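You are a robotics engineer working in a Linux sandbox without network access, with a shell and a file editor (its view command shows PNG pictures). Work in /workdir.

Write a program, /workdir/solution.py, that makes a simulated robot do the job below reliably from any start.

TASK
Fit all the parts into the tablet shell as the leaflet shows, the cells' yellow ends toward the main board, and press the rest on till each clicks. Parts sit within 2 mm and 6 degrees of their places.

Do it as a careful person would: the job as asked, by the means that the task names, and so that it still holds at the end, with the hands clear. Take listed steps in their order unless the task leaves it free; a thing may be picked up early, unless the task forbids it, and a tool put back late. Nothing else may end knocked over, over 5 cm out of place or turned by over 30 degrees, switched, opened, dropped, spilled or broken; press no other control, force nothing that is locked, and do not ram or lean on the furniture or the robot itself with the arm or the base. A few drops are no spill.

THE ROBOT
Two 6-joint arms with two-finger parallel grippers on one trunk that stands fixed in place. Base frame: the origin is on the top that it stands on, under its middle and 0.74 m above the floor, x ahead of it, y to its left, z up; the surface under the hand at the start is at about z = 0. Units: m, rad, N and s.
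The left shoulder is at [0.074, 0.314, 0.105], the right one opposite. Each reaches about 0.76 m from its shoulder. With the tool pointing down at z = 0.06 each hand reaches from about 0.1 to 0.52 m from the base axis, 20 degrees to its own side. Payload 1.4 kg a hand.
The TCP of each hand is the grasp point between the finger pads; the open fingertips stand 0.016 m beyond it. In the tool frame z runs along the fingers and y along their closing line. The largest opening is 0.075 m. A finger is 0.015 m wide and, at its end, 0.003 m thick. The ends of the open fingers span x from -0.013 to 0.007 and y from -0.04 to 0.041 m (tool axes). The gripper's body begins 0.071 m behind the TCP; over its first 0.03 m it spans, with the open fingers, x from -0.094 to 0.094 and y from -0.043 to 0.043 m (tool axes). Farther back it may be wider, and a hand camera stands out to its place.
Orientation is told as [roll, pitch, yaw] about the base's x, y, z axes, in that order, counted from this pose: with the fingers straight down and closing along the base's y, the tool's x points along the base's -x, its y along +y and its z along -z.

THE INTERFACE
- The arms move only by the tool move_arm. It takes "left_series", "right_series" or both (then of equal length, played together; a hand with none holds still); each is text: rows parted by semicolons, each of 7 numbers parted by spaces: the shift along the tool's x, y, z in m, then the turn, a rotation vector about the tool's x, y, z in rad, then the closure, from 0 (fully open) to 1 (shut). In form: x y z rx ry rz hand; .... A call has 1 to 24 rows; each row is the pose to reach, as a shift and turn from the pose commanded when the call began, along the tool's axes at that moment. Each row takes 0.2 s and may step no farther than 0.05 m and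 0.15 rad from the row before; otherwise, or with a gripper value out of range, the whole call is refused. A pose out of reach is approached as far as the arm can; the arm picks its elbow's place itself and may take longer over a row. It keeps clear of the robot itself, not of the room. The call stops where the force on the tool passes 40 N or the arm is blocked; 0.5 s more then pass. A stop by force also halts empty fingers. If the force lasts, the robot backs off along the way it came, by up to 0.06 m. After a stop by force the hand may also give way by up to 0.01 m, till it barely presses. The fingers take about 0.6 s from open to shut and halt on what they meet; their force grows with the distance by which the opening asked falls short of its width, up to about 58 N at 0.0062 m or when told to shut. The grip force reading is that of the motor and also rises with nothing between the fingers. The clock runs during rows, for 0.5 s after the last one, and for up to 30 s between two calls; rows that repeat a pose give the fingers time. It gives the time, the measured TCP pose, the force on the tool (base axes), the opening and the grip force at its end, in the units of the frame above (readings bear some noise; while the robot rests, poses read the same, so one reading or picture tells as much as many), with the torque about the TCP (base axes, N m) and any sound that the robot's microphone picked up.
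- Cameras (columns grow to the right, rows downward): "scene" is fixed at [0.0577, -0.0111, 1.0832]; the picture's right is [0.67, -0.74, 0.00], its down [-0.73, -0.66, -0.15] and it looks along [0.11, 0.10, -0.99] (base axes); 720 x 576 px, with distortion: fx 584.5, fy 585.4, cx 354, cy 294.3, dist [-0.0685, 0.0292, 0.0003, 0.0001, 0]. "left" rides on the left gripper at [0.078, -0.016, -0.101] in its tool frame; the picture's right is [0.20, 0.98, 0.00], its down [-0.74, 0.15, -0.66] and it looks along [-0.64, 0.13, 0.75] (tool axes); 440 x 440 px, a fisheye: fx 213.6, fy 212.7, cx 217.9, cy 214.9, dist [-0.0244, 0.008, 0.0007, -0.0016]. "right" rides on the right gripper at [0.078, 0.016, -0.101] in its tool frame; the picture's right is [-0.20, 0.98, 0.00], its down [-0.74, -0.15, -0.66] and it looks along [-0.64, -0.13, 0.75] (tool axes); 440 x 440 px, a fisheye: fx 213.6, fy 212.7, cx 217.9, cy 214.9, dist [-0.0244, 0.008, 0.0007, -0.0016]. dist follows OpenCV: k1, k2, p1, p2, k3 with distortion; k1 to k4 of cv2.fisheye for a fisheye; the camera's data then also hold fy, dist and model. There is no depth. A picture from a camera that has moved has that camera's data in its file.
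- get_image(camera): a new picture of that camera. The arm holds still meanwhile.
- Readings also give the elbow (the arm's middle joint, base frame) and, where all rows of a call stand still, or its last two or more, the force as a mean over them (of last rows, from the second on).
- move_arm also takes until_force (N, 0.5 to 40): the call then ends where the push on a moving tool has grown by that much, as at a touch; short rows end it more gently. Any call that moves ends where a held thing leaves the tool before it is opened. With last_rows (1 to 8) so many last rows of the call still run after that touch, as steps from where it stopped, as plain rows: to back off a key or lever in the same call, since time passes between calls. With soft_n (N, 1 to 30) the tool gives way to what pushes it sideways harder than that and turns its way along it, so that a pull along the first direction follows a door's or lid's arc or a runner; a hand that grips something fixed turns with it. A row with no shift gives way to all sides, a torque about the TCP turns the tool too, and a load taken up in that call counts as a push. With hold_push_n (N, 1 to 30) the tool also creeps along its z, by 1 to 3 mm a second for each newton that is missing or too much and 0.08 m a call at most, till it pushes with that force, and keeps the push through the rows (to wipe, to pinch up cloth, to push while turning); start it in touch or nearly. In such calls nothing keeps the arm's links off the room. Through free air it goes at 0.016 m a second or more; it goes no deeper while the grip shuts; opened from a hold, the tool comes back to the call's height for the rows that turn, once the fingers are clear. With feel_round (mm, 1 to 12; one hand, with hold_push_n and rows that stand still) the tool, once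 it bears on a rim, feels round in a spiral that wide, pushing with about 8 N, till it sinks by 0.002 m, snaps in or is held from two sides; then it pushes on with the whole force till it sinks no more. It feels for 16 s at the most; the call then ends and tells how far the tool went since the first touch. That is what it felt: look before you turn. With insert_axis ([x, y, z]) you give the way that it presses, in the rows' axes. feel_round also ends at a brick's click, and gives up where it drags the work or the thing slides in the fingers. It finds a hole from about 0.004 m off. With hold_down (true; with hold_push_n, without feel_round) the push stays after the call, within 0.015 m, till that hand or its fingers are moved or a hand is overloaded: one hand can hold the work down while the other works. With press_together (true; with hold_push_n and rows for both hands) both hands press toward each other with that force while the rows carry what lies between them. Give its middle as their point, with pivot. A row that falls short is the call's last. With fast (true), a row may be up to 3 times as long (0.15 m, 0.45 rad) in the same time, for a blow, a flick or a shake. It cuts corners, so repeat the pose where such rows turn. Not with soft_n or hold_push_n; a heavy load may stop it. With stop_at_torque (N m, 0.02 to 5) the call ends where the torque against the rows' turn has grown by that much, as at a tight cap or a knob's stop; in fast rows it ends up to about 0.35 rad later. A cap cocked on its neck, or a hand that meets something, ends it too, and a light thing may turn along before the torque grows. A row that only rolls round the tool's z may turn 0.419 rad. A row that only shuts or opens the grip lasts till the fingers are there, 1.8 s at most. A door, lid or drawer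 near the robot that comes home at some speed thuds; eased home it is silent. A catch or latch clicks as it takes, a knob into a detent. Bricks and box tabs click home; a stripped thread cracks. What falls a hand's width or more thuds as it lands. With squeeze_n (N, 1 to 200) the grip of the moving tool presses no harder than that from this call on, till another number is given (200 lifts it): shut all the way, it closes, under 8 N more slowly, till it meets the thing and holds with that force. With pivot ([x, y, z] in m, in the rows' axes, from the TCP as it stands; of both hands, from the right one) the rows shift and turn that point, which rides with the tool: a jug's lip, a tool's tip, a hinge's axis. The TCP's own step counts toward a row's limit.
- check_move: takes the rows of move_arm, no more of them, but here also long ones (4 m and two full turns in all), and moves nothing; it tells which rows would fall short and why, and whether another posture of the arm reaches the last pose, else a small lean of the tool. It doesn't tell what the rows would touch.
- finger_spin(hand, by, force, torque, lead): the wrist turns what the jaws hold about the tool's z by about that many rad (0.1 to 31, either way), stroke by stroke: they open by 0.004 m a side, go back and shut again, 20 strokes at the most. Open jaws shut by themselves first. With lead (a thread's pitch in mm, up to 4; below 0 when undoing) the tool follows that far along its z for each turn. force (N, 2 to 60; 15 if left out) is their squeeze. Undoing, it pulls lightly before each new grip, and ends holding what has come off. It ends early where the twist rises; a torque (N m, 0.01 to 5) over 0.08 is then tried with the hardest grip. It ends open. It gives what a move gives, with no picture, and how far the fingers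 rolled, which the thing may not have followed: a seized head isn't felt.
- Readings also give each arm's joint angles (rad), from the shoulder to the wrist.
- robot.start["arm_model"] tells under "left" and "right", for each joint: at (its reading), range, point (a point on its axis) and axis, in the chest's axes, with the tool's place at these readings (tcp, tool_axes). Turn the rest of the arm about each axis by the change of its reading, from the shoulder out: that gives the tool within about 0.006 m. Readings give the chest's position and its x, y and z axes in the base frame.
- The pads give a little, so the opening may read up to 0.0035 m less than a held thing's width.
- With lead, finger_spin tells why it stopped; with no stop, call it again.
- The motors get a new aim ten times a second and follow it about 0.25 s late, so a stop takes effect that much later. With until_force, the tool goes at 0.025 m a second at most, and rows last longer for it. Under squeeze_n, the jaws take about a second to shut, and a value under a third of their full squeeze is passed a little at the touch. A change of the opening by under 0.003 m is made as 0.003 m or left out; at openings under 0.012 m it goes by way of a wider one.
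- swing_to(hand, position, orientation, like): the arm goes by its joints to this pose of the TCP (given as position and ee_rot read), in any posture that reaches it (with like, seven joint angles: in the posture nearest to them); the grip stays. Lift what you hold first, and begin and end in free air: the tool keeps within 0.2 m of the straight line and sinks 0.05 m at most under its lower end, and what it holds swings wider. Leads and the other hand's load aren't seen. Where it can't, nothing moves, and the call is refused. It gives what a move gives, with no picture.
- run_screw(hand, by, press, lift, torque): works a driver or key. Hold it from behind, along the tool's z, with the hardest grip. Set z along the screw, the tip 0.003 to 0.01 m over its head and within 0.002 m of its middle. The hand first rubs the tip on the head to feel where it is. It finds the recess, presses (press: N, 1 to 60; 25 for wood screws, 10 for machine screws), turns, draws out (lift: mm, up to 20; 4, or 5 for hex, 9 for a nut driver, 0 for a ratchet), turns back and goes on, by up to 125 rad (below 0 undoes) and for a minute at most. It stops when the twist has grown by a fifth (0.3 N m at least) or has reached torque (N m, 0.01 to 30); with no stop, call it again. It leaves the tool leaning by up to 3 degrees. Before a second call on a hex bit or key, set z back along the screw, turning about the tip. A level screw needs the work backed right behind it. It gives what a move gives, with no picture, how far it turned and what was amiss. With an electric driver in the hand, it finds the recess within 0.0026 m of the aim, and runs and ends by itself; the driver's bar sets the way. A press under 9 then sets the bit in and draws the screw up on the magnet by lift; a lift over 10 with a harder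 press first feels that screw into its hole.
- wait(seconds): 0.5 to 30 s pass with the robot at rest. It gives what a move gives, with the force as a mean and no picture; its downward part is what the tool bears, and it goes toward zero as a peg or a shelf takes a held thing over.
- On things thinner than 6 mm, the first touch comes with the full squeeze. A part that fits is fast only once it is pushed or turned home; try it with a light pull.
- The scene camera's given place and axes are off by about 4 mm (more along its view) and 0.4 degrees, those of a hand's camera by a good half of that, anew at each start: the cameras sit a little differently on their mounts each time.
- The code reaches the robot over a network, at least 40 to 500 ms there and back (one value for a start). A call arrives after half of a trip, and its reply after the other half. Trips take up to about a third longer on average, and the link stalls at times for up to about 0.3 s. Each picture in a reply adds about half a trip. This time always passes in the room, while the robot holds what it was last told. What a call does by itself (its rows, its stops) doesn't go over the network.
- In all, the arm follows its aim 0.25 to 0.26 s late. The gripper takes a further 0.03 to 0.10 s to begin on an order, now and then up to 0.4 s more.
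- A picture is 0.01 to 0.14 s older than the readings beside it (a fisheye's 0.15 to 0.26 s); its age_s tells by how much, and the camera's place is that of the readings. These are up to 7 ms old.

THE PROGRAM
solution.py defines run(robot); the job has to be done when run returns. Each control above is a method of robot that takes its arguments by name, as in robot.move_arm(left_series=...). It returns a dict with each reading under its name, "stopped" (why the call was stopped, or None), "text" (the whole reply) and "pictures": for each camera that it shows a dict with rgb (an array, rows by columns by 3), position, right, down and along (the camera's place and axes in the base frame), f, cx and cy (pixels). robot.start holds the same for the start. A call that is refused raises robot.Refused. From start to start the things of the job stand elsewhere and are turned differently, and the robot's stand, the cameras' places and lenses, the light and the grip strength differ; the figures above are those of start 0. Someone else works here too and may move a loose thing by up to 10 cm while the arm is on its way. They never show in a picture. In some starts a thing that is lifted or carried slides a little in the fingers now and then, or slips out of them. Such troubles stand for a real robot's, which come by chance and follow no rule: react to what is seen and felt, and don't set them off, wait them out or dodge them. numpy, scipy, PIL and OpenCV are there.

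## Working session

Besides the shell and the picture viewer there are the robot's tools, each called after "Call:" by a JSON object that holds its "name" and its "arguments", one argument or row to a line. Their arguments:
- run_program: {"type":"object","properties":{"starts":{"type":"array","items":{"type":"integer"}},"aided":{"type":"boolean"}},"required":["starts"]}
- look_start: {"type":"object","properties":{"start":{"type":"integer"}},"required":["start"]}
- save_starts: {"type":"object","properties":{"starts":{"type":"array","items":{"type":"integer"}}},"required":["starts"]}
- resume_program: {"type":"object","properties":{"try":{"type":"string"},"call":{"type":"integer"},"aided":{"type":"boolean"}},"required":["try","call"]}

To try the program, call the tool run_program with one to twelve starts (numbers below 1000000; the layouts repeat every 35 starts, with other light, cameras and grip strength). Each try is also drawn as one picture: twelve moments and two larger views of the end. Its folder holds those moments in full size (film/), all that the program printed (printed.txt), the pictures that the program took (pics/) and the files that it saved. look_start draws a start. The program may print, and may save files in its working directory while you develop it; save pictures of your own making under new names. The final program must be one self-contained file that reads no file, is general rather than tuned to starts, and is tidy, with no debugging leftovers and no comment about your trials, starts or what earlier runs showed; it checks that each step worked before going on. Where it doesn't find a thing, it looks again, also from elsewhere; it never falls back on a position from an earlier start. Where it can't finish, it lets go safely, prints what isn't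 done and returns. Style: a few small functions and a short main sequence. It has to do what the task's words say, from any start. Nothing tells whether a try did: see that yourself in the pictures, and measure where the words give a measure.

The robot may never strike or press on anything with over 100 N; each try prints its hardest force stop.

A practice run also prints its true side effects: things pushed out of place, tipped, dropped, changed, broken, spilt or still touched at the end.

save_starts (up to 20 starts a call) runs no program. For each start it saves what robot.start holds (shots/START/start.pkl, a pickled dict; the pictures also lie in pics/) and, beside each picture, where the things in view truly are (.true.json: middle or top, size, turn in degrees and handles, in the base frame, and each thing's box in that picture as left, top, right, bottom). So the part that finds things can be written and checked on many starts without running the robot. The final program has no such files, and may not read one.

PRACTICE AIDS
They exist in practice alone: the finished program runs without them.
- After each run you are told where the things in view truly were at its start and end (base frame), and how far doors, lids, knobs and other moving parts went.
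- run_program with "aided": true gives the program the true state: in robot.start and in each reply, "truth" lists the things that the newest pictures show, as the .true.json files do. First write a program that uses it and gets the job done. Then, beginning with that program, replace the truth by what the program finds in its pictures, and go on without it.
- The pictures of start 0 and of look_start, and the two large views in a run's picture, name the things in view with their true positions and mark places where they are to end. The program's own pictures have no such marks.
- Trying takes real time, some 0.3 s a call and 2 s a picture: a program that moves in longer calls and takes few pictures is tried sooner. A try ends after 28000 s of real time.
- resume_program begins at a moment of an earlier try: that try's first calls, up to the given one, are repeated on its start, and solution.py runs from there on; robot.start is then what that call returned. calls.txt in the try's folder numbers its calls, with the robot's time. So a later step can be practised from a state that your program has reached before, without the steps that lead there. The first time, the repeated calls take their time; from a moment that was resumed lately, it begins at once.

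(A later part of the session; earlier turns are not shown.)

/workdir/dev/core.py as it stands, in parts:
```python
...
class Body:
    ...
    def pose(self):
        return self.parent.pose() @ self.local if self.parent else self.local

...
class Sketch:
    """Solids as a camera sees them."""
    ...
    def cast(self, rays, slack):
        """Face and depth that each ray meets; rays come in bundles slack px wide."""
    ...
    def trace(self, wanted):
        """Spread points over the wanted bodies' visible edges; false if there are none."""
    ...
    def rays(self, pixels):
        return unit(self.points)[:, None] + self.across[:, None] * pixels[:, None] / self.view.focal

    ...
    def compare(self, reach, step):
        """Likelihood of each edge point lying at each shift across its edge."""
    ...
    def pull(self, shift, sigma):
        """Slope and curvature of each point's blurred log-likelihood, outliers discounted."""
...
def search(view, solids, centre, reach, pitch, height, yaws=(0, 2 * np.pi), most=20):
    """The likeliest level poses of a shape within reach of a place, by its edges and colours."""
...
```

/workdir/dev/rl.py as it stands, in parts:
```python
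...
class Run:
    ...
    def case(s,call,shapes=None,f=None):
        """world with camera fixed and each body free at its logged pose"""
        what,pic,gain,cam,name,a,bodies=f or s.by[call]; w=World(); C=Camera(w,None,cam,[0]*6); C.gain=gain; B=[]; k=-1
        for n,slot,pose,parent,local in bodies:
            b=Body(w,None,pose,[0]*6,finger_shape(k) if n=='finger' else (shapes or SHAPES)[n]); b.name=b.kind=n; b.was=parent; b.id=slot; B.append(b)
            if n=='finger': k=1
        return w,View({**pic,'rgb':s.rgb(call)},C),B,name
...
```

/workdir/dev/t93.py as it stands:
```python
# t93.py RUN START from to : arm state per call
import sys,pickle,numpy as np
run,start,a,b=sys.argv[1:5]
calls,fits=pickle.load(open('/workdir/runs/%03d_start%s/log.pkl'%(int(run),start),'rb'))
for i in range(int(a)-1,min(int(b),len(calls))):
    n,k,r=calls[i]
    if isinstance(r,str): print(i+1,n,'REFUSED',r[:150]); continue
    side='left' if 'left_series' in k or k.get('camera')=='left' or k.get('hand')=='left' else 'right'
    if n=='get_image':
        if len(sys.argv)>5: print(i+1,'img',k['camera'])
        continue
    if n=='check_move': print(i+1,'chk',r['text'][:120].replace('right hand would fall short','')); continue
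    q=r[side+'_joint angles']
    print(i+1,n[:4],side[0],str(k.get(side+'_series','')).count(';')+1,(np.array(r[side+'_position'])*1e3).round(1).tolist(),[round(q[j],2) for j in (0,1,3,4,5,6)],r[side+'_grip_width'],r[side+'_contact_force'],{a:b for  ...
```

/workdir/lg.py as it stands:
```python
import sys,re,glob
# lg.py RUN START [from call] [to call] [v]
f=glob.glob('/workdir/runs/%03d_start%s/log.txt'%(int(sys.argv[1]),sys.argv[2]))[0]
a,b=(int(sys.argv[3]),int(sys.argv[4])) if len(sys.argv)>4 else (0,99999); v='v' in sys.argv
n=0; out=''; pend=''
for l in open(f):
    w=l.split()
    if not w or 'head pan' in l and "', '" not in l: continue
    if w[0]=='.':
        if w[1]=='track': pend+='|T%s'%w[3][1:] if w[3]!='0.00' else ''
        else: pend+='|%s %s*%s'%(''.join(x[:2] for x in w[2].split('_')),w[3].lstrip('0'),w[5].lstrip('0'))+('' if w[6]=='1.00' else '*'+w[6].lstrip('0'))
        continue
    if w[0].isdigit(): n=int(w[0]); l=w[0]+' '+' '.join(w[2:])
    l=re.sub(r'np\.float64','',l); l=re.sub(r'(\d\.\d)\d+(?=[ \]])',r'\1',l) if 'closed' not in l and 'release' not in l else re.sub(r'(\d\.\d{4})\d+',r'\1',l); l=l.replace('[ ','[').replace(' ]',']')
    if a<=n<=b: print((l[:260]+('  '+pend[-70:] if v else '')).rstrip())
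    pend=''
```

View /workdir/v/a.png

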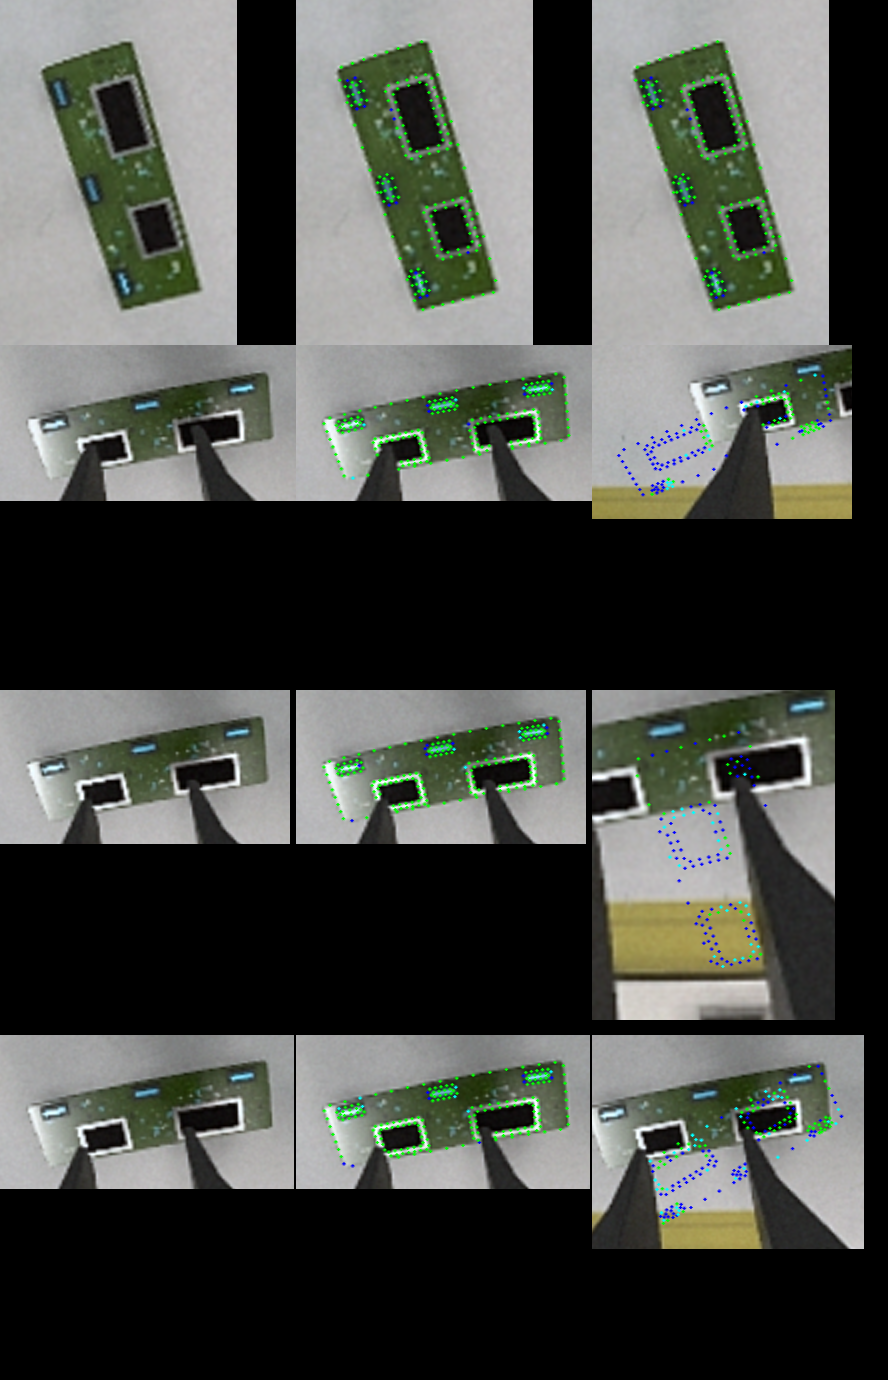

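```bash
cd /workdir && cat src/p2_shapes.py | cut -c1-220; cat dev/t100.py; cat dev/rl.py
```

```text
# ---------------------------------------------------------------- shapes (mm), as the leaflet shows them

ALU, PATCH, BLACK, DARK = (130, 130, 137, 35), (88, 88, 93, 12), (38, 38, 40, 10), (55, 54, 54, 12)
WHITE, PAPER, STEEL, MESH = (180, 183, 183, 15), (205, 203, 195, 20), (150, 148, 145, 60), (115, 112, 112, 25)
GOLD, BLUE, GREEN, YELLOW = (190, 160, 70, 40), (35, 50, 100, 20), (35, 85, 55, 18), (205, 160, 45, 20)
FILM, COPPER, ORANGE, RUBBER = (190, 110, 40, 20), (170, 85, 40, 35), (215, 105, 40, 20), (45, 44, 43, 10)
RIM, VENT = (190, 190, 190, 60), (110, 110, 110, 50)
BOTH = -1, 1

# In the leaflet's order: the places in the shell, whose x runs to the right and y toward the main board.
SEATS = {
    'main board': [(0, 48, 19.3)],
    'charging board': [(0, -67, 18)],
    'cell': [(-40, -14, 18), (40, -14, 18)],
    'motor': [(-99, 0, 18)],
    'large camera': [(-70, 50, 18)],
    'small camera': [(70, 50, 18)],
    'speaker': [(99 * s, 48 * t, 18) for s in BOTH for t in BOTH],
    'long can': [(-24, 54, 21.9)],
    'short can': [(22, 54, 21.9)],
    'long ribbon': [(0, -13.3, 22.9)],
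    'short ribbon': [(-40, 25.4, 22.9), (40, 25.4, 22.9)],
    'spreader': [(-3, 54, 23.9)],
}

# The pedestals of the two trays, with the turn (degrees) of what lies on each.
STANDS = {
    'left tray': [('cell', -42, 75, 0), ('cell', 42, 75, 0), *[('speaker', x, -15, 0) for x in (-66, -22, 22, 66)],
                  ('motor', -50, -85, 0), ('large camera', 0, -85, 0), ('small camera', 50, -85, 0)],
    'right tray': [('main board', -22, 92, 0), ('spreader', -25, 38, 0), ('long can', 5, -12, 0),
                   ('short can', -55, -12, 0), ('charging board', -48, -80.5, 180), ('short ribbon', 18, -80.5, 0),
                   ('short ribbon', 62, -80.5, 0), ('long ribbon', 66, 55, 0)],
}
STREWN = 'main board', 'cell'
SHINY = 'motor', 'large camera', 'small camera', 'long can', 'short can'
SYMMETRY = {'motor': 40, 'large camera': 4, 'small camera': 4, 'main board': 1, 'charging board': 1, 'cell': 1}


def socket(x, y, width, length, bottom, top):
    return [box(x, y, width, length, bottom, top, BLACK), box(x, y, 9.24, 2.08, top, top + .05, GOLD)]


def fence(x, width):
    return [box(x, 5.9, width, 16, 1.36, 2.79, STEEL), box(x, 5.9, width - 4.4, 11.6, 2.79, 2.84, BLACK)]


def lens(width, bottom, top):
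    return box(0, 0, width, width, bottom, top, BLACK, BLACK, width / 2)


def plate(y, width, length, top):
    """Polished steel with a bright rim; its sides mirror the ground and don't show."""
    low, high = outline(width, length) + (0, y), outline(width - 1, length - 1) + (0, y)
    return Solid(np.c_[low, [top - .8] * 4], np.c_[high, [top] * 4], STEEL, RIM, 't')


def can(width):
    return [plate(0, width, 16, 2), *[box(s * width / 4, 4 * t, 1.3, 1.3, 2, 2.02, VENT) for s in BOTH for t in BOTH]]


def ribbon(length):
    return [box(0, 0, 10, length - 13, .3, .7, FILM), *[plate(s * (length - 8) / 2, 12, 8, 2) for s in BOTH]]


SHAPES = {
    'main board': [box(0, 0, 104, 32, 0, 1.36, GREEN), *fence(-24, 30), *fence(22, 22),
                   *[solid for x in (-40, 0, 40) for solid in socket(x, -11.58, 11.77, 5.49, 1.36, 3.78)]],
    'charging board': [box(0, 0, 44, 16, 0, 1.84, BLUE), box(0, -4.5, 8.98, 6.79, 1.84, 4.79, STEEL),
                       *[box(17.93 * s, 0, 6.22, 11.2, 1.84, 4.42, DARK) for s in BOTH],
                       *socket(0, 3.97, 11.78, 5.1, 1.84, 5)],
    'cell': [box(0, 0, 55, 66, 0, 4.87, STEEL, STEEL, edges='b'), box(0, -4.05, 53.97, 56.3, 4.87, 4.92, DARK, DARK),
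             box(0, 28.16, 53.54, 8.48, 4.87, 4.97, YELLOW, YELLOW), box(0, -19.48, 53.97, 8.26, 4.87, 4.97, PAPER, PAPER)],
    'motor': [box(0, 0, 12, 12, 0, 4.55, GOLD, radius=6), box(0, 0, 4.99, 4.99, 4.55, 4.85, BLACK, radius=2.495)],
    'large camera': [box(0, 0, 15, 15, 0, 6.08, STEEL, STEEL, edges='t'), lens(11.21, 6.08, 7.59)],
    'small camera': [box(0, 0, 11, 11, 0, 5.04, STEEL, STEEL, edges='t'), lens(7.82, 5.04, 6.66)],
    'speaker': [box(0, 0, 20, 34, 0, 5.52, DARK, BLACK), box(0, 0, 14.4, 20.5, 5.52, 5.57, MESH)],
    'long can': can(30),
    'short can': can(22),
    'long ribbon': ribbon(108),
    'short ribbon': ribbon(30),
    'spreader': [box(0, 0, 80, 18, 0, 1.1, COPPER)],
}

# Where a part can be gripped: x, y, quarter turns of the hand, width, top of the gripped sides, lowest fingertip.
HANDLES = {
    'main board': [(x, -11.6, quarter, width, 3.8, 1.4) for x in (0, -40, 40) for quarter, width in enumerate((5.5, 11.8))]
                  + [(x, 0, 0, 32, 1.3, -9) for x in (0, -21, 21)],
    'charging board': [(0, 4, 1, 11.8, 5, 1.9)] + [(x, 0, 0, 16, 1.5, -9) for x in (0, -9, 9)],
    'cell': [handle for s in (0, -12, 12) for handle in ((s, 0, 0, 66, 4.8, -9), (0, s, 1, 55, 4.8, -9))],
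    'motor': [(0, 0, quarter, 12, 4, 0) for quarter in (0, 1)],
    'large camera': [(0, 0, quarter, 15, 5, 0) for quarter in (0, 1)],
    'small camera': [(0, 0, quarter, 11, 4.5, 0) for quarter in (0, 1)],
    'speaker': [(0, 0, 0, 34, 5.5, -9), (0, 0, 1, 20, 5.5, -9)],
    'long can': [(0, 0, 0, 16, 1.7, -9), (0, 0, 1, 30, 1.7, -9)],
    'short can': [(0, 0, 0, 16, 1.7, -9), (0, 0, 1, 22, 1.7, -9)],
    'long ribbon': [(0, y, 1, 10, .7, -9) for y in (0, -22, 22)] + [(0, 50 * s, 1, 12, 2, -9) for s in BOTH],
    'short ribbon': [(0, 0, 1, 10, .7, -9), (0, 0, 0, 30, 2, -9), (0, -11, 1, 12, 2, -9), (0, 11, 1, 12, 2, -9)],
    'spreader': [(x, 0, 0, 18, 1, -9) for x in (0, -16, 16, -31, 31)],
}
PRESS = {'main board': [(0, 0), (-44, 4), (44, 4)], 'charging board': [(-9, 0), (9, 0)],
         'long ribbon': [(0, 0), (0, 20), (0, -20)], 'short ribbon': [(0, 0), (0, 4)], 'spreader': [(0, 0), (-16, 0), (16, 0)]}


def extent(name):
    return np.concatenate([solid.corners for solid in SHAPES[name]]).max(0)[:2] / MM


def guides(name, x, y):
    """The mark on the shell's floor under a part, and the angles at its corners."""
    half = extent(name).round(1)
    (a, b), (along, across), top = half + .35, np.minimum(7, .6 * half), 21.1 if name == 'main board' else 20
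    solids = [box(x, y, *(2 * half - 2), 18, 18.05, PATCH)]
    for s, t in itertools.product(BOTH, BOTH):
        solids += [box(x + s * (a + .75 - along / 2), y + t * (b + .75), along + 1.5, 1.5, 18, top, BLACK, BLACK, edges='t'),
                   box(x + s * (a + .75), y + t * (b - across / 2), 1.5, across, 18, top, BLACK, BLACK, edges='t')]
    return solids


def shell_shape():
    solids = [box(0, 0, 275, 139, 0, 10, DARK, edges='t'), box(0, 0, 244, 164, 16, 18, ALU, radius=10, edges='')]
    for s in BOTH:
        solids += [box(120.75 * s, 0, 2.5, 144, 16, 21.6, ALU, edges='t'), box(0, 80.75 * s, 224, 2.5, 16, 21.6, ALU, edges='t')]
        solids += [box(128 * s, 45 * t, 12, 30, 10, 20, ORANGE, edges='t') for t in BOTH]
    solids += [box(x, 48, 8, 28, 18, 19.3, ALU) for x in (-44, 0, 44)]
    return solids + [solid for name in SEATS for x, y, z in SEATS[name] if z < 20 for solid in guides(name, x, y)]


def tray_shape(stands):
    return [box(0, 0, 170, 236, 0, 5.21, WHITE, radius=6.36, edges='t'),
            *[box(x, y, *(2 * extent(name).round(1) - 6), 5.21, 12, WHITE) for name, x, y, _ in stands]]


def finger_shape(side):
    cuts = [(-5.3, 5.35, .3, 2.75, -.8), (-16.7, 5.45, .2, 5.05, -13.9), (-30.1, 5.7, 1.1, 7.5, -28.2), (-42.4, 5.9, 4.2, 28.5, -78.8)]
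    rings = [np.c_[outline(x1 - x0, y1 - y0) + ((x0 + x1) / 2, side * (y0 + y1) / 2), [z] * 4] for x0, x1, y0, y1, z in cuts]
    shape = [Solid(low, high, RUBBER, RUBBER, edges) for high, low, edges in zip(rings, rings[1:], ('tv', 'v', 'v'))]
    for solid in shape:
        solid.face[:] = 0
    shape[-1].edges[:, 0] = shape[-1].edges.mean(1)
    return shape


SHAPES.update({name: tray_shape(stands) for name, stands in STANDS.items()}, shell=shell_shape())
import sys
from rl import *
R=Run(int(sys.argv[1]),int(sys.argv[2])); ims=[]
for call in map(int,sys.argv[3:]):
    fs=[f for f in R.fits if f[1].get('call')==call and f[0]=='match']
    for f in fs[:1]+fs[1:][-1:]:
        w,v,B,name=R.case(call,f=f)
        eye=v.camera.pose()[:3,3]
        cands=[b for b in B if b.name==name]
        b=min(cands,key=lambda b:norm(b.pose()[:2,3]*1e3-f[5][-2:]))
        if f is fs[0]: ims.append(wire(v,B,[b],pad=12,size=380,draw=False))
        ims.append(wire(v,B,[b],pad=12,size=380))
H=max(i.shape[0] for i in ims); W=max(i.shape[1] for i in ims)
ims=[np.pad(i,((0,H-i.shape[0]),(0,W-i.shape[1]),(0,0))) for i in ims]
n=3
while len(ims)%n: ims.append(ims[0]*0)
cv2.imwrite('/workdir/v/a.png',np.vstack([np.hstack(ims[k:k+n]) for k in range(0,len(ims),n)]))
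from dv import *
import core,glob,json
core.note=print; core.record=lambda *a:0
class Run:
    def __init__(s,run,start):
        s.dir=glob.glob(f'/workdir/runs/{run:03d}_start{start}')[0]; s.calls,s.fits=pickle.load(open(s.dir+'/log.pkl','rb'))
        s.by={}
        for f in s.fits: s.by[f[1].get('call',0)]=f
    def rgb(s,call):
        if not hasattr(s,'files'): s.files=dict(zip([i+1 for i,c in enumerate(s.calls) if c[0]=='get_image'],sorted(glob.glob(s.dir+'/pics/*.png'),key=lambda f:int(f.split('/')[-1].split('_')[0]))[3:]))
        return cv2.imread(s.files[call])[...,::-1].copy()
    def truth(s,call): return s.calls[call-1][2].get('truth')
    def case(s,call,shapes=None,f=None):
        """world with camera fixed and each body free at its logged pose"""
        what,pic,gain,cam,name,a,bodies=f or s.by[call]; w=World(); C=Camera(w,None,cam,[0]*6); C.gain=gain; B=[]; k=-1
        for n,slot,pose,parent,local in bodies:
            b=Body(w,None,pose,[0]*6,finger_shape(k) if n=='finger' else (shapes or SHAPES)[n]); b.name=b.kind=n; b.was=parent; b.id=slot; B.append(b)
            if n=='finger': k=1
        return w,View({**pic,'rgb':s.rgb(call)},C),B,name
def wire(v,B,wanted,k=4,pad=14,bright=1,draw=True,size=None):
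    sk=Sketch(v,B); sk.trace(wanted); sk.compare(2,.25); sk.pull(np.zeros(len(sk.points)),.5)
    uv=v.project(np.concatenate([apply(inv(v.camera.pose())@b.pose(),np.concatenate([s.corners for s in b.solids])) for b in wanted]))
    lo=np.maximum(0,uv.min(0)-pad).astype(int); hi=np.minimum(np.array(v.free.shape[::-1]),uv.max(0)+pad).astype(int)
    if size: k=max(1,int(size/max(hi-lo)))
    return overlay(sk if draw else None,k,(*lo,*hi),v,bright)
```

```bash
cd /workdir/dev && cat > t110.py <<'E'
import sys,glob,re
from rl import *
def under(s,body,tol):
    face,depth=Sketch(s.view,[body]).cast(s.rays(np.array([-1.,0,1])),3)
    return depth<norm(s.points,axis=1)[:,None]+tol
for run in map(int,sys.argv[1:]):
  for d in sorted(glob.glob(f'/workdir/runs/{run:03d}_start*')):
    st=int(d.split('start')[1]); R=Run(run,st)
    calls=[int(l.split()[0]) for l in open(d+'/log.txt') if '   bare' in l]
    for call in calls:
        fs=[f for f in R.fits if f[1].get('call')==call and f[0]=='match']
        f=fs[0]; w,v,B,name=R.case(call,f=f)
        b=min([b for b in B if b.name==name],key=lambda b:norm(b.pose()[:2,3]*1e3-f[5][-2:]))
        o=[x for x in B if x is not b]; sk=Sketch(v,o); sk.trace(o); sk.compare(2,.25); sk.pull(np.zeros(len(sk.points)),.5)
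        out=[]
        for tol in (9,.006,.002):
            h=under(sk,b,tol).all(1); out.append('%.2f/%d'%((sk.good[h]>.3).sum()/(h.sum()+2),h.sum()))
        print(run,st,call,name,'%.2f*%.2f'%(f[5][0],f[5][2]),out)
E
python3 t110.py 38 39 44; cd ..; python3 lg.py 044 322 72 135 | cut -c1-150; python3 lg.py 044 327 15 80 | cut -c1-150
```

```text
38 318 632 short can 0.31*1.00 ['0.73/31', '0.73/31', '0.73/31']
39 320 13 main board 0.02*0.00 ['0.90/18', '0.00/0', '0.00/0']
44 323 516 short can 0.48*1.00 ['0.73/39', '0.73/39', '0.73/39']
44 323 535 short can 0.20*1.00 ['0.71/5', '0.71/5', '0.71/5']
44 325 22 main board 0.21*0.01 ['0.86/12', '0.00/0', '0.00/0']
44 325 30 main board 0.93*0.49 ['0.82/20', '0.00/0', '0.00/0']
44 325 38 main board 0.92*0.49 ['0.87/13', '0.00/0', '0.00/0']
44 325 46 main board 0.94*0.50 ['0.80/18', '0.00/0', '0.00/0']
44 325 185 main board 0.91*0.52 ['0.71/12', '0.00/0', '0.00/0']
72 found cell score 0.4 [421.3 -75.9 1.7] 64.99752753789082
72 PART main board 0
72 plan 2.0 right lean 0.0 (6, 2, np.False_) False [0. 48. 19.3]
79 miss [-0.7 0.3 -0.2 -17.9 -2.9 5.3] 0.87
81 miss [0.0 -1.8 1.1 0.7 -5.1 1.3] 0.83
83 miss [-0.1 -1.8 2.2 7.8 -3.4 -3.5] 0.85
85 miss [-0.0 -1.3 0.3 7. 1.5 0.5] 0.83
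86 closed 0.0311 [0.02 0.77 0.12 3.81 -4.19 -5.35] plan z -3.2 [-0.5 0. 0.5]
87 clasp [0.1 0.0 0.0 -5.9 2.9 2.7]
91 in hand [0.2 0.09 -0.13 -9.96 3.43 3.73] release 0.0033 0.77
93 miss [-1.0 0.2 0.5 -0.0 -1.1 2.1] 0.80
95 miss [-1.2 0.4 1.0 3.0 0.7 2.0] 0.79
97 miss [-1.5 0.2 0.0 1.3 5.0 1.2] 0.80
99 miss [0.5 -1.8 0.3 -7.4 -2. 1.2] 0.76
101 miss [0.0 -0.0 -0.0 0.4 -0.7 0.9] 0.78
101 drop [0.0 -0.0 3.2 0.4 -0.7 0.9]
104 lies [0.0 -0.1 0.9 1.7 1.7 1.2]
109 laid [-0.0 -0.0 0.8 1.8 1.7 1.8]
113 laid [0.1 -0.1 0.9 0.9 0.2 1.7]
115 miss [1.6 0.7 -0.6 -4.6 2.9 0.8] 0.72
117 miss [0.1 -0.2 0.9 1.0 2.4 -1.6] 0.70
119 press (-44, 4) 13 [1.4 0.3 10.4] []
120 press (-44, 4) 22 [-1.5 -0.4 18.9] []
121 press (-44, 4) 30 [-3.7 -2.4 26.1] []
122 press (-44, 4) 30 [-4.5 -2.6 28.8] []
127 centre [0.0 -0.1 0.] right (6, 2, np.False_) False
132 miss [-1.2 0.5 0.5 -5.3 -4.5 3.2] 0.84
134 miss [-1.0 -0.9 1.1 -3.2 0.7 -1.3] 0.79
15 settled [-10.7 -0.4]
15 found cell score 0.7 [514.6 383.1 0.2] 5.635129594307825
15 PART main board 0
15 plan 2.0 left lean 0.0 (6, 0, np.False_) False [0. 48. 19.3]
16 ! check_move ['left hand would fall short: row 8, 9, 11, 12 (row 8: the arm would meet the other arm; short by 0.0 m and 0.0 rad; another posture o
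16 plan 2.5 left lean 0.1 (6, 0, np.False_) True [0. 48. 19.3]
23 miss [-0.0 2.4 3.4 -20.1 -0.5 -4.2] 0.70
25 miss [-0.7 1.1 2.2 -4.3 -2.9 2.7] 0.73
27 miss [0.0 -0.3 -1.1 2. 2.0 -3.5] 0.75
30 closed 0.0315 [0.27 -1.31 0.43 -3.26 0.25 -3.84] plan z -2.0 [0.8 0.8 3.1]
31 clasp [-0.0 0.0 0.2 1.4 -1.8 0.1]
36 in hand [-0.08 0.03 0.09 -7.94 -2.96 1.24] release 0.0033 0.69
38 miss [-0.3 -2.5 -1.0 -9.1 0.6 4.6] 0.66
40 miss [0.9 0.6 -0.6 1.4 -2.2 -1.6] 0.69
42 miss [0.5 0.0 -0.2 0.6 -1.7 -0.7] 0.71
44 miss [0.1 -0.1 -0.5 0.3 0.1 -0.7] 0.68
44 drop [0.1 -0.1 2.7 0.3 0.1 -0.7]
47 lies [0.3 -0.0 0.7 -8.7 -2.9 -1.0]
52 laid [0.3 -0.0 0.7 -11.1 -4.3 0.3]
56 laid [0.4 -0.0 0.9 -15.0 -2.3 -1.7]
58 miss [1.2 0.9 -0.4 -1.6 0.1 -1.9] 0.67
60 miss [-0.4 -0.3 -0.1 -0.6 0.5 -0.3] 0.67
62 press (-44, 4) 13 [-0.1 -0.9 11.1] []
63 press (-44, 4) 22 [-1.6 -0.3 20.4] []
64 press (-44, 4) 30 [-3.8 -0.2 27.2] []
65 press (-44, 4) 30 [-5.5 0.7 30.2] []
70 centre [0.6 0.3 0.] left (1, 0, np.False_) False
75 miss [-0.3 0.9 0.9 -1.9 5.2 3.] 0.65
77 miss [0.4 0.2 -0.1 -0.6 3.2 3.3] 0.61
78 squeezed 14.1 0.7 [0.2 -0.7 0.3 0.4 -0.6 1.4]
```

```bash
cd /workdir && cat src/p5_arm.py
```

```text
# ---------------------------------------------------------------- arms

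DOWN = np.diag([-1., 1, -1, 1])
TIP = flat(0, 0, .017)
OPEN = .075
JOINTS = [0, 1, 3, 4, 5, 6]
SLOP = np.array([2.5, 2.5, 2.5, 12, 12, 12])
CRUISE = .06
SQUEEZE = 18
MARGIN = .07
UPRIGHT = np.array([0, -.15, 1.1, .7, np.pi / 2, 0])
STRETCH = np.array([0, -.5, 1, -.5, 0, 0])
LEEWAY = (.006, 0, 0), (0, .006, 0), (-.006, 0, 0), (0, -.006, 0), (0, 0, .025)


def camera_pose(picture):
    axes = np.transpose([picture['right'], picture['down'], picture['along']])
    return frame(picture['position'], Rotation.from_matrix(axes).as_matrix())


class Linkage(Body):
    """The tool where the joint readings put it once their unknown offsets are added."""

    def __init__(self, world, model, chest):
        super().__init__(world, None, np.eye(4), [60] * 6)
        axes, points = unit(np.array(model['axis'])[JOINTS]), np.array(model['point'])[JOINTS] + chest
        self.rest, self.limits = np.array(model['at'])[JOINTS], np.array(model['range'])[JOINTS].T
        self.limits[0, 2] = max(self.limits[0, 2], .25)
        self.tcp = frame(np.add(model['tcp'], chest), Rotation.from_matrix(np.transpose(model['tool_axes'])).as_matrix()) @ TIP
        self.screws = np.zeros((6, 4, 4))
        self.screws[:, :3, :3] = np.cross(np.eye(3), axes[:, None])
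        self.screws[:, :3, 3] = np.cross(points, axes)
        self.base, self.sense = points[0], np.sign(axes[0, 2])
        self.points = np.c_[points, np.ones(6)] @ inv(self.tcp).T
        self.angles, self.offsets = self.rest, np.zeros(6)

    def nudge(self, step):
        self.offsets = self.offsets + step
        self.local, self.basis = self.forward(self.angles + self.offsets)

    def forward(self, angles):
        """Tool poses and Jacobians (tool axes) for any number of postures."""
        turn = (angles - self.rest)[..., None, None]
        links = np.eye(4) + np.sin(turn) * self.screws + (1 - np.cos(turn)) * (self.screws @ self.screws)
        pose, columns = np.broadcast_to(self.tcp, links.shape[:-3] + (4, 4)), []
        for k in reversed(range(6)):
            columns.insert(0, (inv(pose) @ self.screws[k] @ pose)[..., [0, 1, 2, 2, 0, 1], [3, 3, 3, 1, 2, 0]])
            pose = links[..., k, :, :] @ pose
        return pose, np.stack(columns, -1)

    def joint(self, angles, k):
        """Where a joint is."""
        return self.forward(np.where(np.arange(6) < k, angles + self.offsets, self.rest))[0] @ self.points[k]

    def inverse(self, goals, angles=None):
        """Joint readings that bring the fingertips to any number of poses, and what they miss them by.

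        Where a joint meets its limit, the orientation gives way and not the position."""
        if angles is None:
            wrist = (goals @ [-.044, 0, -.187, 1])[..., :3] - self.base
            swing = np.arctan2(wrist[..., 1], wrist[..., 0])
            roll = (swing - np.arctan2(-goals[..., 0, 1], goals[..., 1, 1]) + np.pi) % (2 * np.pi) - np.pi
            angles = np.stack(np.broadcast_arrays(self.sense * swing, .4, 1.6, 1.1, np.pi / 2, self.sense * roll), -1)
        low, high, weight = self.limits[0] + MARGIN, self.limits[1] - MARGIN, np.repeat([1, .03], 3)
        for _ in range(25):
            angles = np.clip(angles, low, high)
            pose, jacobian = self.forward(angles + self.offsets)
            miss, free = twist(inv(pose) @ goals), True
            for _ in range(2):
                back = np.swapaxes(jacobian * weight[:, None] * free, -1, -2)
                normal = back @ np.swapaxes(back, -1, -2) + 1e-6 * np.eye(6)
                step = np.linalg.solve(normal, back @ (miss * weight)[..., None])[..., 0]
                free = np.where(step > 0, angles < high, angles > low)[..., None, :]
            if abs(step).max() < 1e-5:
                break
            angles = angles + step / np.maximum(1, abs(step).max(-1, keepdims=True) / .4)
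        return np.clip(angles, low, high), miss


class Arm:
    def __init__(self, robot, world, side, sounds):
        self.robot, self.world, self.side, self.sounds = robot, world, side, sounds
        start = robot.start
        self.links = Linkage(world, start['arm_model'][side], np.array(start['chest position']))
        self.tool = Body(world, self.links, np.eye(4), SLOP)
        self.fingers = [Body(world, self.tool, np.eye(4), [0] * 6, finger_shape(s)) for s in (-1, 1)]
        self.barred, self.parked, self.leant = [], False, False
        self.read(start)
        self.aim, self.opening = self.links.angles, self.width
        self.lag = np.array([[-3, -12, -5, -3, -4, -4.5], [3, 10, 6, 3, 4, 4.5]]) * MM
        self.camera = Camera(world, self.tool, inv(self.reading) @ camera_pose(start['pictures'][side]), [2.5] * 3 + [5] * 3)

    def read(self, reply):
        """Take over a reply's readings; the farther the arm went, the less is known of its play."""
        links, value = self.links, lambda name: np.array(reply[f'{self.side}_{name}'])
        self.reading = frame(value('position'), Rotation.from_euler('xyz', value('ee_rot')).as_matrix()) @ DOWN @ TIP
        before, angles = links.angles, value('joint angles')[JOINTS]
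        pose, jacobian = links.forward(angles)
        links.angles = angles + np.linalg.lstsq(jacobian, twist(inv(pose) @ self.reading), .01)[0] / 2
        links.nudge(0)
        keep, cov = min(.95, np.exp(-norm(links.angles - before))), self.world.cov
        cov[self.tool.slot] *= keep
        cov[:, self.tool.slot] *= keep
        self.tool.local = untwist(keep * twist(self.tool.local))
        self.tool.loosen(np.sqrt(1 - keep ** 2) * SLOP)
        self.width, self.force = float(value('grip_width')), value('contact_force')
        for finger, side in zip(self.fingers, (-1, 1)):
            finger.put(self.tool, flat(y=side * self.width / 2), [0, .2, 0, 0, 0, 0])
        for line in re.findall('heard: (.*)', reply['text']):
            self.sounds += re.findall('snap|pop', line)

    def posture(self, goals):
        """Joint readings at which the tool truly has these poses."""
        return self.links.inverse(goals @ inv(self.tool.local))[0]

    def series(self, steps):
        closure = np.clip(1 - self.opening / OPEN, 0, 1)
        return {self.side + '_series': ';'.join(' '.join(f'{value:.6f}' for value in (*step, closure)) for step in steps)}

    def steps(self, postures):
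        """The rows that lead from the present aim through these postures."""
        steps = twist(TIP @ inv(self.links.forward(self.aim)[0]) @ self.links.forward(np.array(postures))[0] @ inv(TIP))
        for before, turn in zip(steps[:, 3:], steps[1:, 3:]):
            if norm(turn - before) > np.pi:
                turn -= 2 * np.pi * unit(turn)
        return steps

    def send(self, steps, **options):
        """Play rows, each a shift and turn of the TCP; false if the call was stopped or fell short."""
        try:
            reply = self.robot.move_arm(**self.series(steps), **options)
        except self.robot.Refused:
            note('   ! refused [refused')  # dev
            return False
        self.read(reply)
        self.leant = bool(re.search('leant on|on something outside', reply['text']))
        return not (reply['stopped'] or self.leant or 'out of reach' in reply['text'])

    def play(self, postures):
        for k in range(0, len(postures), 24):
            steps, self.aim = self.steps(postures[k:k + 24]), postures[k:k + 24][-1]
            if not self.send(steps):
                self.sync()
                return False
        return True

    def path(self, start, end, rows):
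        """Postures from start to end, eased at both ends, within the size of a row."""
        while True:
            share = np.linspace(0, 1, rows + 1)[:, None]
            postures = start + (end - start) * (share - .5 * np.sin(2 * np.pi * share) / (2 * np.pi))
            poses = self.links.forward(postures)[0] @ inv(TIP)
            steps = twist(inv(poses[:-1]) @ poses[1:])
            sizes = np.c_[norm(steps[:, :3], axis=1) / .048, norm(steps[:, 3:], axis=1) / .145, abs(np.diff(postures, axis=0)) / .16]
            excess = sizes.max()
            if excess <= 1:
                return list(postures[1:])
            rows = max(rows + 1, int(rows * excess))

    def drive(self, targets, rows=1):
        """Move through these postures; the last aim lies beyond its own by what friction holds back."""
        travel = targets[-1] - ([self.links.angles] + targets)[-2]
        way, joints = np.sign(travel) * (abs(travel) > .001), np.arange(6)
        side = (way > 0).astype(int)
        lead = np.where(way == 0, self.lag.mean(0), self.lag[side, joints])
        postures, start = [self.aim], self.links.angles
        for target in targets[:-1] + [targets[-1] + lead]:
            postures += self.path(postures[-1], target, rows)
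        done, slip = self.play(postures[1:]), 0
        if done and self.links.angles[2] < .9:
            # Nearly straight, the elbow takes its own place: the aim is then where it went.
            slip = STRETCH * np.clip(self.links.angles[2] - targets[-1][2], -.15, .15)
            self.aim = self.aim + slip
        if done and abs(self.links.angles - self.aim).max() > .035:
            note('   late', self.links.angles - self.aim)  # dev
            done = self.play([self.aim] * 3) and abs(self.links.angles - self.aim).max() < .035
            if not done:
                self.sync()
        if self.leant:
            self.barred.append(targets[-1])
            self.play(self.path(self.aim, start, 2))
        if done and self.tool.pose()[2, 3] > .002:
            left = targets[-1] + slip - self.links.angles
            gain = np.where(left * way > .8 * abs(travel), .8, .4)
            self.lag[side, joints] += gain * np.clip(left, -.006, .006) * (way != 0)
            self.lag = np.clip(self.lag, -.025, .025)
        return done

    def go(self, goal, rows=2):
        return self.drive([self.posture(goal)], rows)

    def route(self, goal):
        """Postures that rise, cross the table without swinging wide, and come down to a pose."""
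        start, base = self.tool.pose(), self.links.base[:2]
        if norm(twist(inv(start) @ goal) / [.03, .03, .1, .5, .5, .5]) < 1:
            return [self.posture(goal)]
        ends = np.array([raised(pose, max(0, CRUISE - pose[2, 3])) for pose in (start, goal)])
        first, last = self.posture(ends)
        share = np.linspace(0, 1, 2 + int(abs(last - first)[[0, 1]].max() / .35))[:, None]
        postures = first + (last - first) * share
        poses = self.links.forward(postures + self.links.offsets)[0]
        chord = poses[0, :3, 3] + (poses[-1, :3, 3] - poses[0, :3, 3]) * share
        out = poses[:, :2, 3] - base
        radius = np.minimum(norm(out, axis=1), np.maximum(.2, norm(chord[:, :2] - base, axis=1)))
        radius[1:-1] = np.maximum(radius[1:-1], .17)
        poses[:, :3, 3] = np.c_[base + unit(out) * radius[:, None], chord[:, 2]]
        return [*self.links.inverse(poses, postures)[0]] + [self.posture(goal)] * int(goal[2, 3] < CRUISE)

    def travel(self, goal):
        return self.drive(self.route(goal))

    def admits(self, goal):
        """Ask the robot whether it would bring the tool to a pose and a little around it; what it won't is avoided from then on."""
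        postures = [self.aim] + self.route(goal)
        postures = np.concatenate([np.linspace(a, b, 2 + int(abs(b - a).max() / .5))[1:] for a, b in zip(postures, postures[1:])])[-19:]
        around = self.posture(np.array([flat(*shift) @ goal for shift in LEEWAY]))
        text = self.robot.check_move(**self.series(self.steps([*postures, *around])))['text']
        if any(int(row) >= len(postures) for row in re.findall(r'(\d+) \(row', text)):
            self.barred.append(postures[-1])
            return False
        return True

    def grip(self, opening, squeeze=SQUEEZE):
        self.opening = opening
        return self.send(np.zeros((2, 6)), squeeze_n=squeeze)

    def push(self, force, by=(0, 0, 0), rows=8):
        """Press straight down with the fingertips, and shift them meanwhile."""
        axes, shares = self.tool.pose()[:3, :3], np.minimum(1, np.arange(1, rows + 1) / (rows - 3))
        return self.send(np.outer(shares, [*by @ axes, 0, 0, 0]), hold_push_n=force, insert_axis=(-axes[2]).tolist())

    def shift(self, by, shares):
        """Move the aim by these shares of a shift, wherever it lies."""
        return self.send(np.outer(shares, [*by @ self.tool.pose()[:3, :3], 0, 0, 0]))

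    def ease(self):
        """Take the pressure off and come clear, away from the arm's base if the way up is blocked."""
        height, aside = self.reading[2, 3], np.zeros(2)
        for _ in range(8):
            if not self.shift((*aside, .015), (1, 2, 3)):
                aside += .002 * unit(self.reading[:2, 3] - self.links.base[:2])
            if self.reading[2, 3] > height + .012:
                break
        self.sync()

    def rise(self, height, rows=2):
        if not self.go(raised(self.tool.pose(), height), rows):
            self.ease()

    def sync(self):
        """Command an absolute pose, so that the commanded pose is known again."""
        self.aim = self.links.angles
        pose = self.links.forward(self.aim)[0] @ inv(TIP) @ DOWN
        with contextlib.suppress(self.robot.Refused):
            self.read(self.robot.swing_to(hand=self.side, position=pose[:3, 3].tolist(),
                                          orientation=Rotation.from_matrix(pose[:3, :3]).as_euler('xyz').tolist()))

    def park(self, parked):
        """Stand the arm upright, out of the other's way, or bring it down again."""
        folded = flat(*self.links.base[:2], .14) @ flat(.2) @ DOWN
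        if parked and not self.parked:
            self.parked = self.travel(folded)
            if self.parked:
                self.drive([UPRIGHT])
        elif self.parked and not parked:
            self.parked = False
            self.drive([self.posture(folded)])

    def rest(self):
        self.read(self.robot.wait(seconds=.5))

    def view(self):
        time.sleep(.2)
        return View(self.robot.get_image(camera=self.side)['pictures'][self.side], self.camera)
```

```bash
cd /workdir/dev && python3 t93.py 44 322 101 120 | cut -c1-200; cd ..; python3 lg.py 044 322 135 182 | cut -c1-120 | grep -v miss;  python3 lg.py 044 327 80 125 | cut -c1-120 | grep -v miss
```

```text
102 move r 2 [362.7, -105.8, 38.2] [0.68, 0.44, 1.63, 1.03, 1.6, -0.88] 0.044 [0.5, -0.5, -1.2] {'squeeze_n': 18} 
103 move r 2 [362.1, -105.9, 58.9] [0.68, 0.42, 1.57, 1.11, 1.6, -0.88] 0.044 [-0.3, -0.5, -0.9]  
105 chk every row is in reach
106 move r 1 [360.8, -102.8, 65.8] [0.64, 0.35, 1.63, 1.05, 1.49, -0.92] 0.0322 [0.5, 1.6, 0.1]  
107 move r 2 [360.0, -102.8, 65.2] [0.64, 0.35, 1.63, 1.05, 1.49, -0.92] 0.017 [0.4, 0.1, -0.3] {'squeeze_n': 18} 
108 move r 2 [360.2, -103.0, 65.2] [0.64, 0.35, 1.63, 1.05, 1.49, -0.92] 0.0252 [-0.4, 1.9, -0.7] {'squeeze_n': 18} 
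110 chk every row is in reach
111 move r 4 [364.1, -61.0, 66.8] [0.72, 0.47, 1.46, 1.11, 1.49, -0.84] 0.0 [0.9, 0.5, 0.9]  
112 move r 2 [363.9, -60.5, 66.0] [0.72, 0.47, 1.46, 1.1, 1.49, -0.84] 0.0 [0.6, -0.3, 0.2] {'squeeze_n': 18} 
114 move r 2 [364.5, -59.3, 45.0] [0.72, 0.49, 1.52, 1.03, 1.5, -0.84] 0.0 [0.3, 0.2, 1.4]  
116 move r 2 [365.2, -57.3, 43.6] [0.72, 0.49, 1.52, 1.02, 1.5, -0.83] 0.0 [0.2, -0.7, 0.8]  
118 move r 2 [365.7, -56.5, 42.5] [0.72, 0.49, 1.52, 1.01, 1.49, -0.84] 0.0 [0.8, 0.4, 1.0]  
119 move r 8 [365.6, -56.7, 38.3] [0.72, 0.49, 1.54, 0.99, 1.49, -0.83] 0.0 [1.4, 0.3, 10.4] {'hold_push_n': 13} 
120 move r 8 [365.5, -57.3, 37.1] [0.72, 0.47, 1.57, 0.96, 1.5, -0.83] 0.0 [-1.5, -0.4, 18.9] {'hold_push_n': 22} 
141 squeezed 34.4 -0.5 [-0.9 -0.5 -0.7 1.1 -2.0 -4.0]
145 centred [-0.0 -0.1 0.9 -0.5 2.0 -3.0]
149 laid [-0.1 -0.0 0.8 -0.0 1.7 -5.7]
157 press (44, 4) 13 [0.1 0. 12.1] []
158 press (44, 4) 22 [-1.6 -0.8 19.4] []
159 press (44, 4) 30 [-4.8 -0.1 27.2] []
160 press (44, 4) 30 [-4.2 -0.9 29.1] []
168 laid [-0.5 0.1 0.8 4.6 1.1 -1.5]
178 press (0, 0) 13 [-0.1 0.9 11.2] []
179 press (0, 0) 22 [-1.3 -1.4 19.1] ['snap']
182 DONE main board [0.0 0.1 -0.1 -0.1 -0.2 -2.1]
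182 PART charging board 0
182 plan 6.6 right lean 0.2 (0, 2, np.True_) True [0. -127. 0.]
82 centred [0.4 -0.3 1.4 -4.8 -7.3 -1.2]
86 laid [0.4 -0.3 1.4 -5.4 -4.2 2.0]
90 press (44, 4) 13 [1.4 -0.5 9.6] []
91 press (44, 4) 22 [-0.7 1.6 18.8] []
92 press (44, 4) 30 [-2.4 3.3 26.7] []
93 press (44, 4) 30 [-2.8 3.6 29.1] []
101 laid [0.3 -0.2 1.3 -2.6 -4.3 0.3]
105 press (0, 0) 13 [2.1 -0.1 12.6] []
106 press (0, 0) 22 [-1. 1.4 19.4] ['snap']
110 DONE main board [0.0 0.0 0. -0.4 -0.5 1.7]
110 PART charging board 0
110 plan 2.2 left lean 0.0 (0, 0, np.False_) True [0. -67. 18.]
125 closed 0.011 [0.3 -2.04 0.03 -10.12 18.56 1.07] plan z 1.9 [0.1 -0.4 1.6]
```

```bash
cd /workdir && cat > dev/t111.py <<'E'
import glob,re,collections
T=collections.defaultdict(lambda:[0,collections.Counter()])
for f in sorted(glob.glob('/workdir/runs/0[2-9]*/log.txt')):
    if int(f.split('/')[3][:3])<25: continue
    name=None
    for l in open(f):
        m=re.search(r'(?:PART|SECURE) (.*?)(?: \d+)?$',l.strip())
        if m: name=m[1]
        m=re.search(r'press (\(.*?\)) (\d+) \[.*?\] (\[.*\])',l)
        if m:
            if m[2]=='13': T[name,m[1]][0]+=1; k=0
            k+=1
            if 'snap' in m[3]: T[name,m[1]][1][k]+=1
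for k in sorted(T): print(k,T[k][0],sorted(T[k][1].items()))
E
python3 dev/t111.py
```

```text
('charging board', '(-9, 0)') 84 [(1, 15), (2, 28), (3, 15), (4, 4)]
('charging board', '(9, 0)') 15 [(2, 2)]
('large camera', '(0, 0)') 60 [(1, 17), (2, 38), (3, 2)]
('long can', '(0, 0)') 63 [(1, 10), (2, 46)]
('long ribbon', '(0, -20)') 16 []
('long ribbon', '(0, 0)') 78 [(1, 45), (2, 5)]
('long ribbon', '(0, 20)') 24 []
('main board', '(-44, 4)') 48 []
('main board', '(0, 0)') 98 [(2, 65)]
('main board', '(44, 4)') 51 []
('motor', '(0, 0)') 61 [(1, 20), (2, 34), (3, 1)]
('short can', '(0, 0)') 59 [(1, 43), (2, 10)]
('short ribbon', '(0, 0)') 96 [(1, 49), (2, 43), (3, 2)]
('short ribbon', '(0, 4)') 7 [(1, 5), (2, 1), (4, 1)]
('small camera', '(0, 0)') 67 [(1, 37), (2, 8), (3, 6), (4, 2)]
('speaker', '(0, 0)') 278 [(2, 188), (3, 21), (4, 4)]
('spreader', '(-16, 0)') 13 []
('spreader', '(0, 0)') 64 [(1, 35), (2, 12)]
('spreader', '(16, 0)') 9 []
```

```bash
cd /workdir && cat > dev/t112.py <<'E'
import glob,re,collections
T=collections.defaultdict(lambda:collections.defaultdict(str))
for f in sorted(glob.glob('/workdir/runs/0[2-9]*/log.txt')):
    if int(f.split('/')[3][:3])<28: continue
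    name=None; key=f.split('/')[3].replace('_start','/')
    for l in open(f):
        m=re.search(r'(?:PART|SECURE) (.*?)(?: \d+)?$',l.strip())
        if m: name=m[1]
        m=re.search(r'press (\((?:0|-9), 0\)) (\d+) \[.*?\] (\[.*\])',l)
        if m:
            if m[2]=='13': T[name][key]+='x'
            if 'snap' in m[3]: T[name][key]=T[name][key][:-1]+'+'
for k in sorted(T): print(k,len(T[k]),{a:b for a,b in T[k].items() if 'x' in b})
E
python3 dev/t112.py
```

```text
charging board 55 {'039/350': 'x', '040/326': 'xxxxxxxxxxxxxxxxxxxx', '044/315': 'x'}
large camera 49 {'028/274': 'x+'}
long can 50 {}
long ribbon 48 {'029/290': 'x+', '030/285': 'x+', '032/294': 'xxxxxxxxx', '036/305': 'xxxxxxxxxxxxxxxxx'}
main board 56 {'029/290': 'x+', '039/326': 'xxxxxxxxxxxxxxxx'}
motor 49 {'028/283': 'xx+', '034/311': 'x'}
short can 49 {}
short ribbon 46 {'030/294': '+x+', '032/300': 'x+'}
small camera 48 {'028/282': 'x', '028/283': 'xx+', '034/308': 'xxx', '038/310': 'x', '038/319': 'x+', '044/322': 'x+'}
speaker 47 {'028/281': '+++x+', '028/284': '+++xxx+', '029/274': '+x++', '030/286': '+++xxx', '032/294': '+++x+', '032/302': '+++x+', '033/305': '+x+++', '034/308': '+x++x+', '034/311': '+x+++', '038/319': '+++x+', '039/321': '+++xx+', '044/327': '+++x+'}
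spreader 45 {'028/283': 'x'}
```

```bash
cd /workdir && python3 lg.py 044 315 7 110 | cut -c1-140 | grep -v "miss" | head -40; python3 lg.py 044 315 787 860 v | cut -c1-190 | head -70
```

```text
7 found left tray score 0.5 [257.0 371.3 -0.0] -101.15243812401384
7 found right tray score 0.8 [315.0 -202.2 -0.1] -107.71798939649494
7 found cell score 0.7 [434.0 47.4 0.1] 120.11972478039732
7 settled [93.5 -69.5]
7 found cell score 0.7 [334.1 470.2 2.7] -55.605372654578325
7 settled [47.9 -36.3]
7 found main board score 0.9 [172.5 -243.1 4.5] 61.68163489413611
7 PART main board 0
7 plan 6.5 right lean 0.0 (4, 0, np.False_) True [-60. -151.4 0.]
10 ! check_move ["right hand would fall short: row 8 (row 8: the arm would meet the robot's body; short by 0.0 m and 0.0 rad; another postur
10 plan 7.0 right lean 0.1 (4, 0, np.False_) True [-60. -151.4 0.]
12 ! check_move ["right hand would fall short: row 7, 8, 9, 10, 11, 12 (row 7: the arm would meet the robot's body; short by 0.0 m and 0.0 r
12 plan 7.0 right lean 0.1 (4, 0, np.False_) True [0. -151.4 0.]
26 closed 0.0 [-1.47 0.41 -0.48 -2.09 8.78 -1.78] plan z 1.9 [-0.7 0.9 6.7]
30 lies [332.2 -193.1 -15.1 -19.6 -224.0 2629.]
30 PART main board 1
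30 plan 7.8 right lean 0.2 (4, 0, np.True_) True [0. -151.4 0.]
42 closed 0.0 [-0.19 0.04 -1.25 -2.8 1.69 2.93] plan z 2.5 [-0.7 0.9 9.]
46 lies [332.4 -192.6 -15.1 -19.8 -239.9 2632.2]
46 PART main board 2
46 plan 7.9 right lean 0.1 (5, 2, np.False_) True [-60. -151.4 0.]
58 closed 0.015 [-1.04 0.43 -2.28 1.93 5.8 5.31] plan z 1.9 [0.7 -1.5 15.7]
62 lies [333.4 -192.0 -15.6 -24.1 -229.9 2629.3]
62 PART main board 3
62 plan 7.7 right lean -0.2 (5, 0, np.False_) True [0. 48. 19.3]
71 settled [28.9 -141.5]
71 found main board score 0.8 [174.5 -243.3 3.5] 62.11154783495111
71 lies [332.6 -192.4 -15.6 -10.2 -197.8 2639.7]
71 PART main board 4
71 plan 7.8 right lean -0.1 (5, 0, np.False_) True [0. 48. 19.3]
85 lead [175.6 -243.1 3.]
101 settled [39.1 -135.9]
101 found main board score 0.9 [175.9 -242.7 3.5] 62.254958428412046
101 lies [332.5 -192.4 -15.6 4.1 -195.1 2640.4]
101 PART main board 5
101 plan 7.7 right lean -0.2 (5, 0, np.False_) True [0. 48. 19.3]
787 DONE short ribbon [-0.0 0.1 0.0 0.0 -0.0 3.8]  |T.96|shri .77*.97*.94
787 PART short ribbon 0
787 plan 6.2 right lean -0.3 (0, 0, np.False_) False [-40. 25.4 22.9]
791 settled [-3.6 12.]  84|shri .26*.01*.72|shri .33*.01*.78|shri .55*.99*.96|shri .55*.99*.96
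791 found short ribbon score 0.5 [214.1 -255.9 5.4] -178.04341635052867
791 plan 9.0 left lean -0.5 (3, 0, np.False_) True [-40. 25.4 22.9]
798 found right tray score 0.6 [277.0 -215.5 0.1] -111.97240763034209  7*.82|ritr .70*.99|ritr .19*.84|ritr .70*.99|ritr .15*.96|ritr .70*.99
798 moved right tray
810 found right tray score 0.8 [320.9 -203.2 -0.0] -107.20653766541949  98|ritr .84*1.00|ritr .08*.98|ritr .84*1.00|ritr .08*.98|ritr .84*1.00
810 moved right tray
819 settled [1.9 9.9]  .19*.92*.00|shri .21*1.00*.00|T.78|shri .89*1.00*.88|shri .86*1.00*.88
819 found short ribbon score 0.7 [215.2 -255.8 5.0] -178.08401348427162
819 lies [382.5 -134.4 -18.0 7.9 -9.7 -1548.4]
819 PART short ribbon 1
819 plan 9.3 left lean -0.5 (3, 0, np.False_) True [-40. 25.4 22.9]
826 found right tray score 0.7 [276.5 -215.5 0.1] -111.91099140971129  7*.98|ritr .71*.99|ritr .17*.98|ritr .71*.99|ritr .17*.98|ritr .71*.99
826 moved right tray
826 settled [-16.5 23.2]  |shri .29*.00*.00|shri .32*.00*.03|shri .62*1.00*.82|shri .66*1.00*.83
826 found short ribbon score 0.5 [165.5 -259.2 6.3] 178.20915721865515
826 plan 7.4 left lean -0.4 (3, 0, np.False_) True [-40. 25.4 22.9]
833 miss [5.8 -2.4 8.5 24.3 29.7 11.8] 0.32  |T.70|shri .62*1.00|shri .59*1.00|T.65|shri .32*1.00*.78
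835 miss [3.8 0.1 4.5 -2.7 15.4 -4.1] 0.41  |T.67|shri .41*1.00*.72
837 miss [3.6 -0.8 4.0 -0.4 9.5 -3.8] 0.46  |T.68|shri .46*1.00*.85
839 miss [0.8 -0.4 1.1 -0.6 1.2 -2.4] 0.44  |T.69|shri .44*1.00*.74
841 miss [-0.1 -0.0 1.0 -0.8 3.2 -2.1] 0.45  |T.61|shri .45*1.00
844 closed 0.011 [1.56 5.25 -4.1 28.24 1.58 -9.95] plan z 1.1 [0.4 1.4 -0.4]
845 clasp [0.0 -4.7 5.1 -26.8 -6.2 0.9]  |T.64|shri .28*.98*.52
850 in hand [0.07 -4.72 5.1 -26.87 -6.28 0.98] release 0.0075 -1.00  |T.37
853 miss [0.5 0.3 2.8 3.0 -5.4 1.5] -1.00  |T.27
856 miss [0.3 0.5 1.8 4.5 -2.2 -1.4] -1.00  |T.28
859 miss [-0.5 -1.8 -2.0 -6.3 4.5 -3.8] -1.00  |T.33
```

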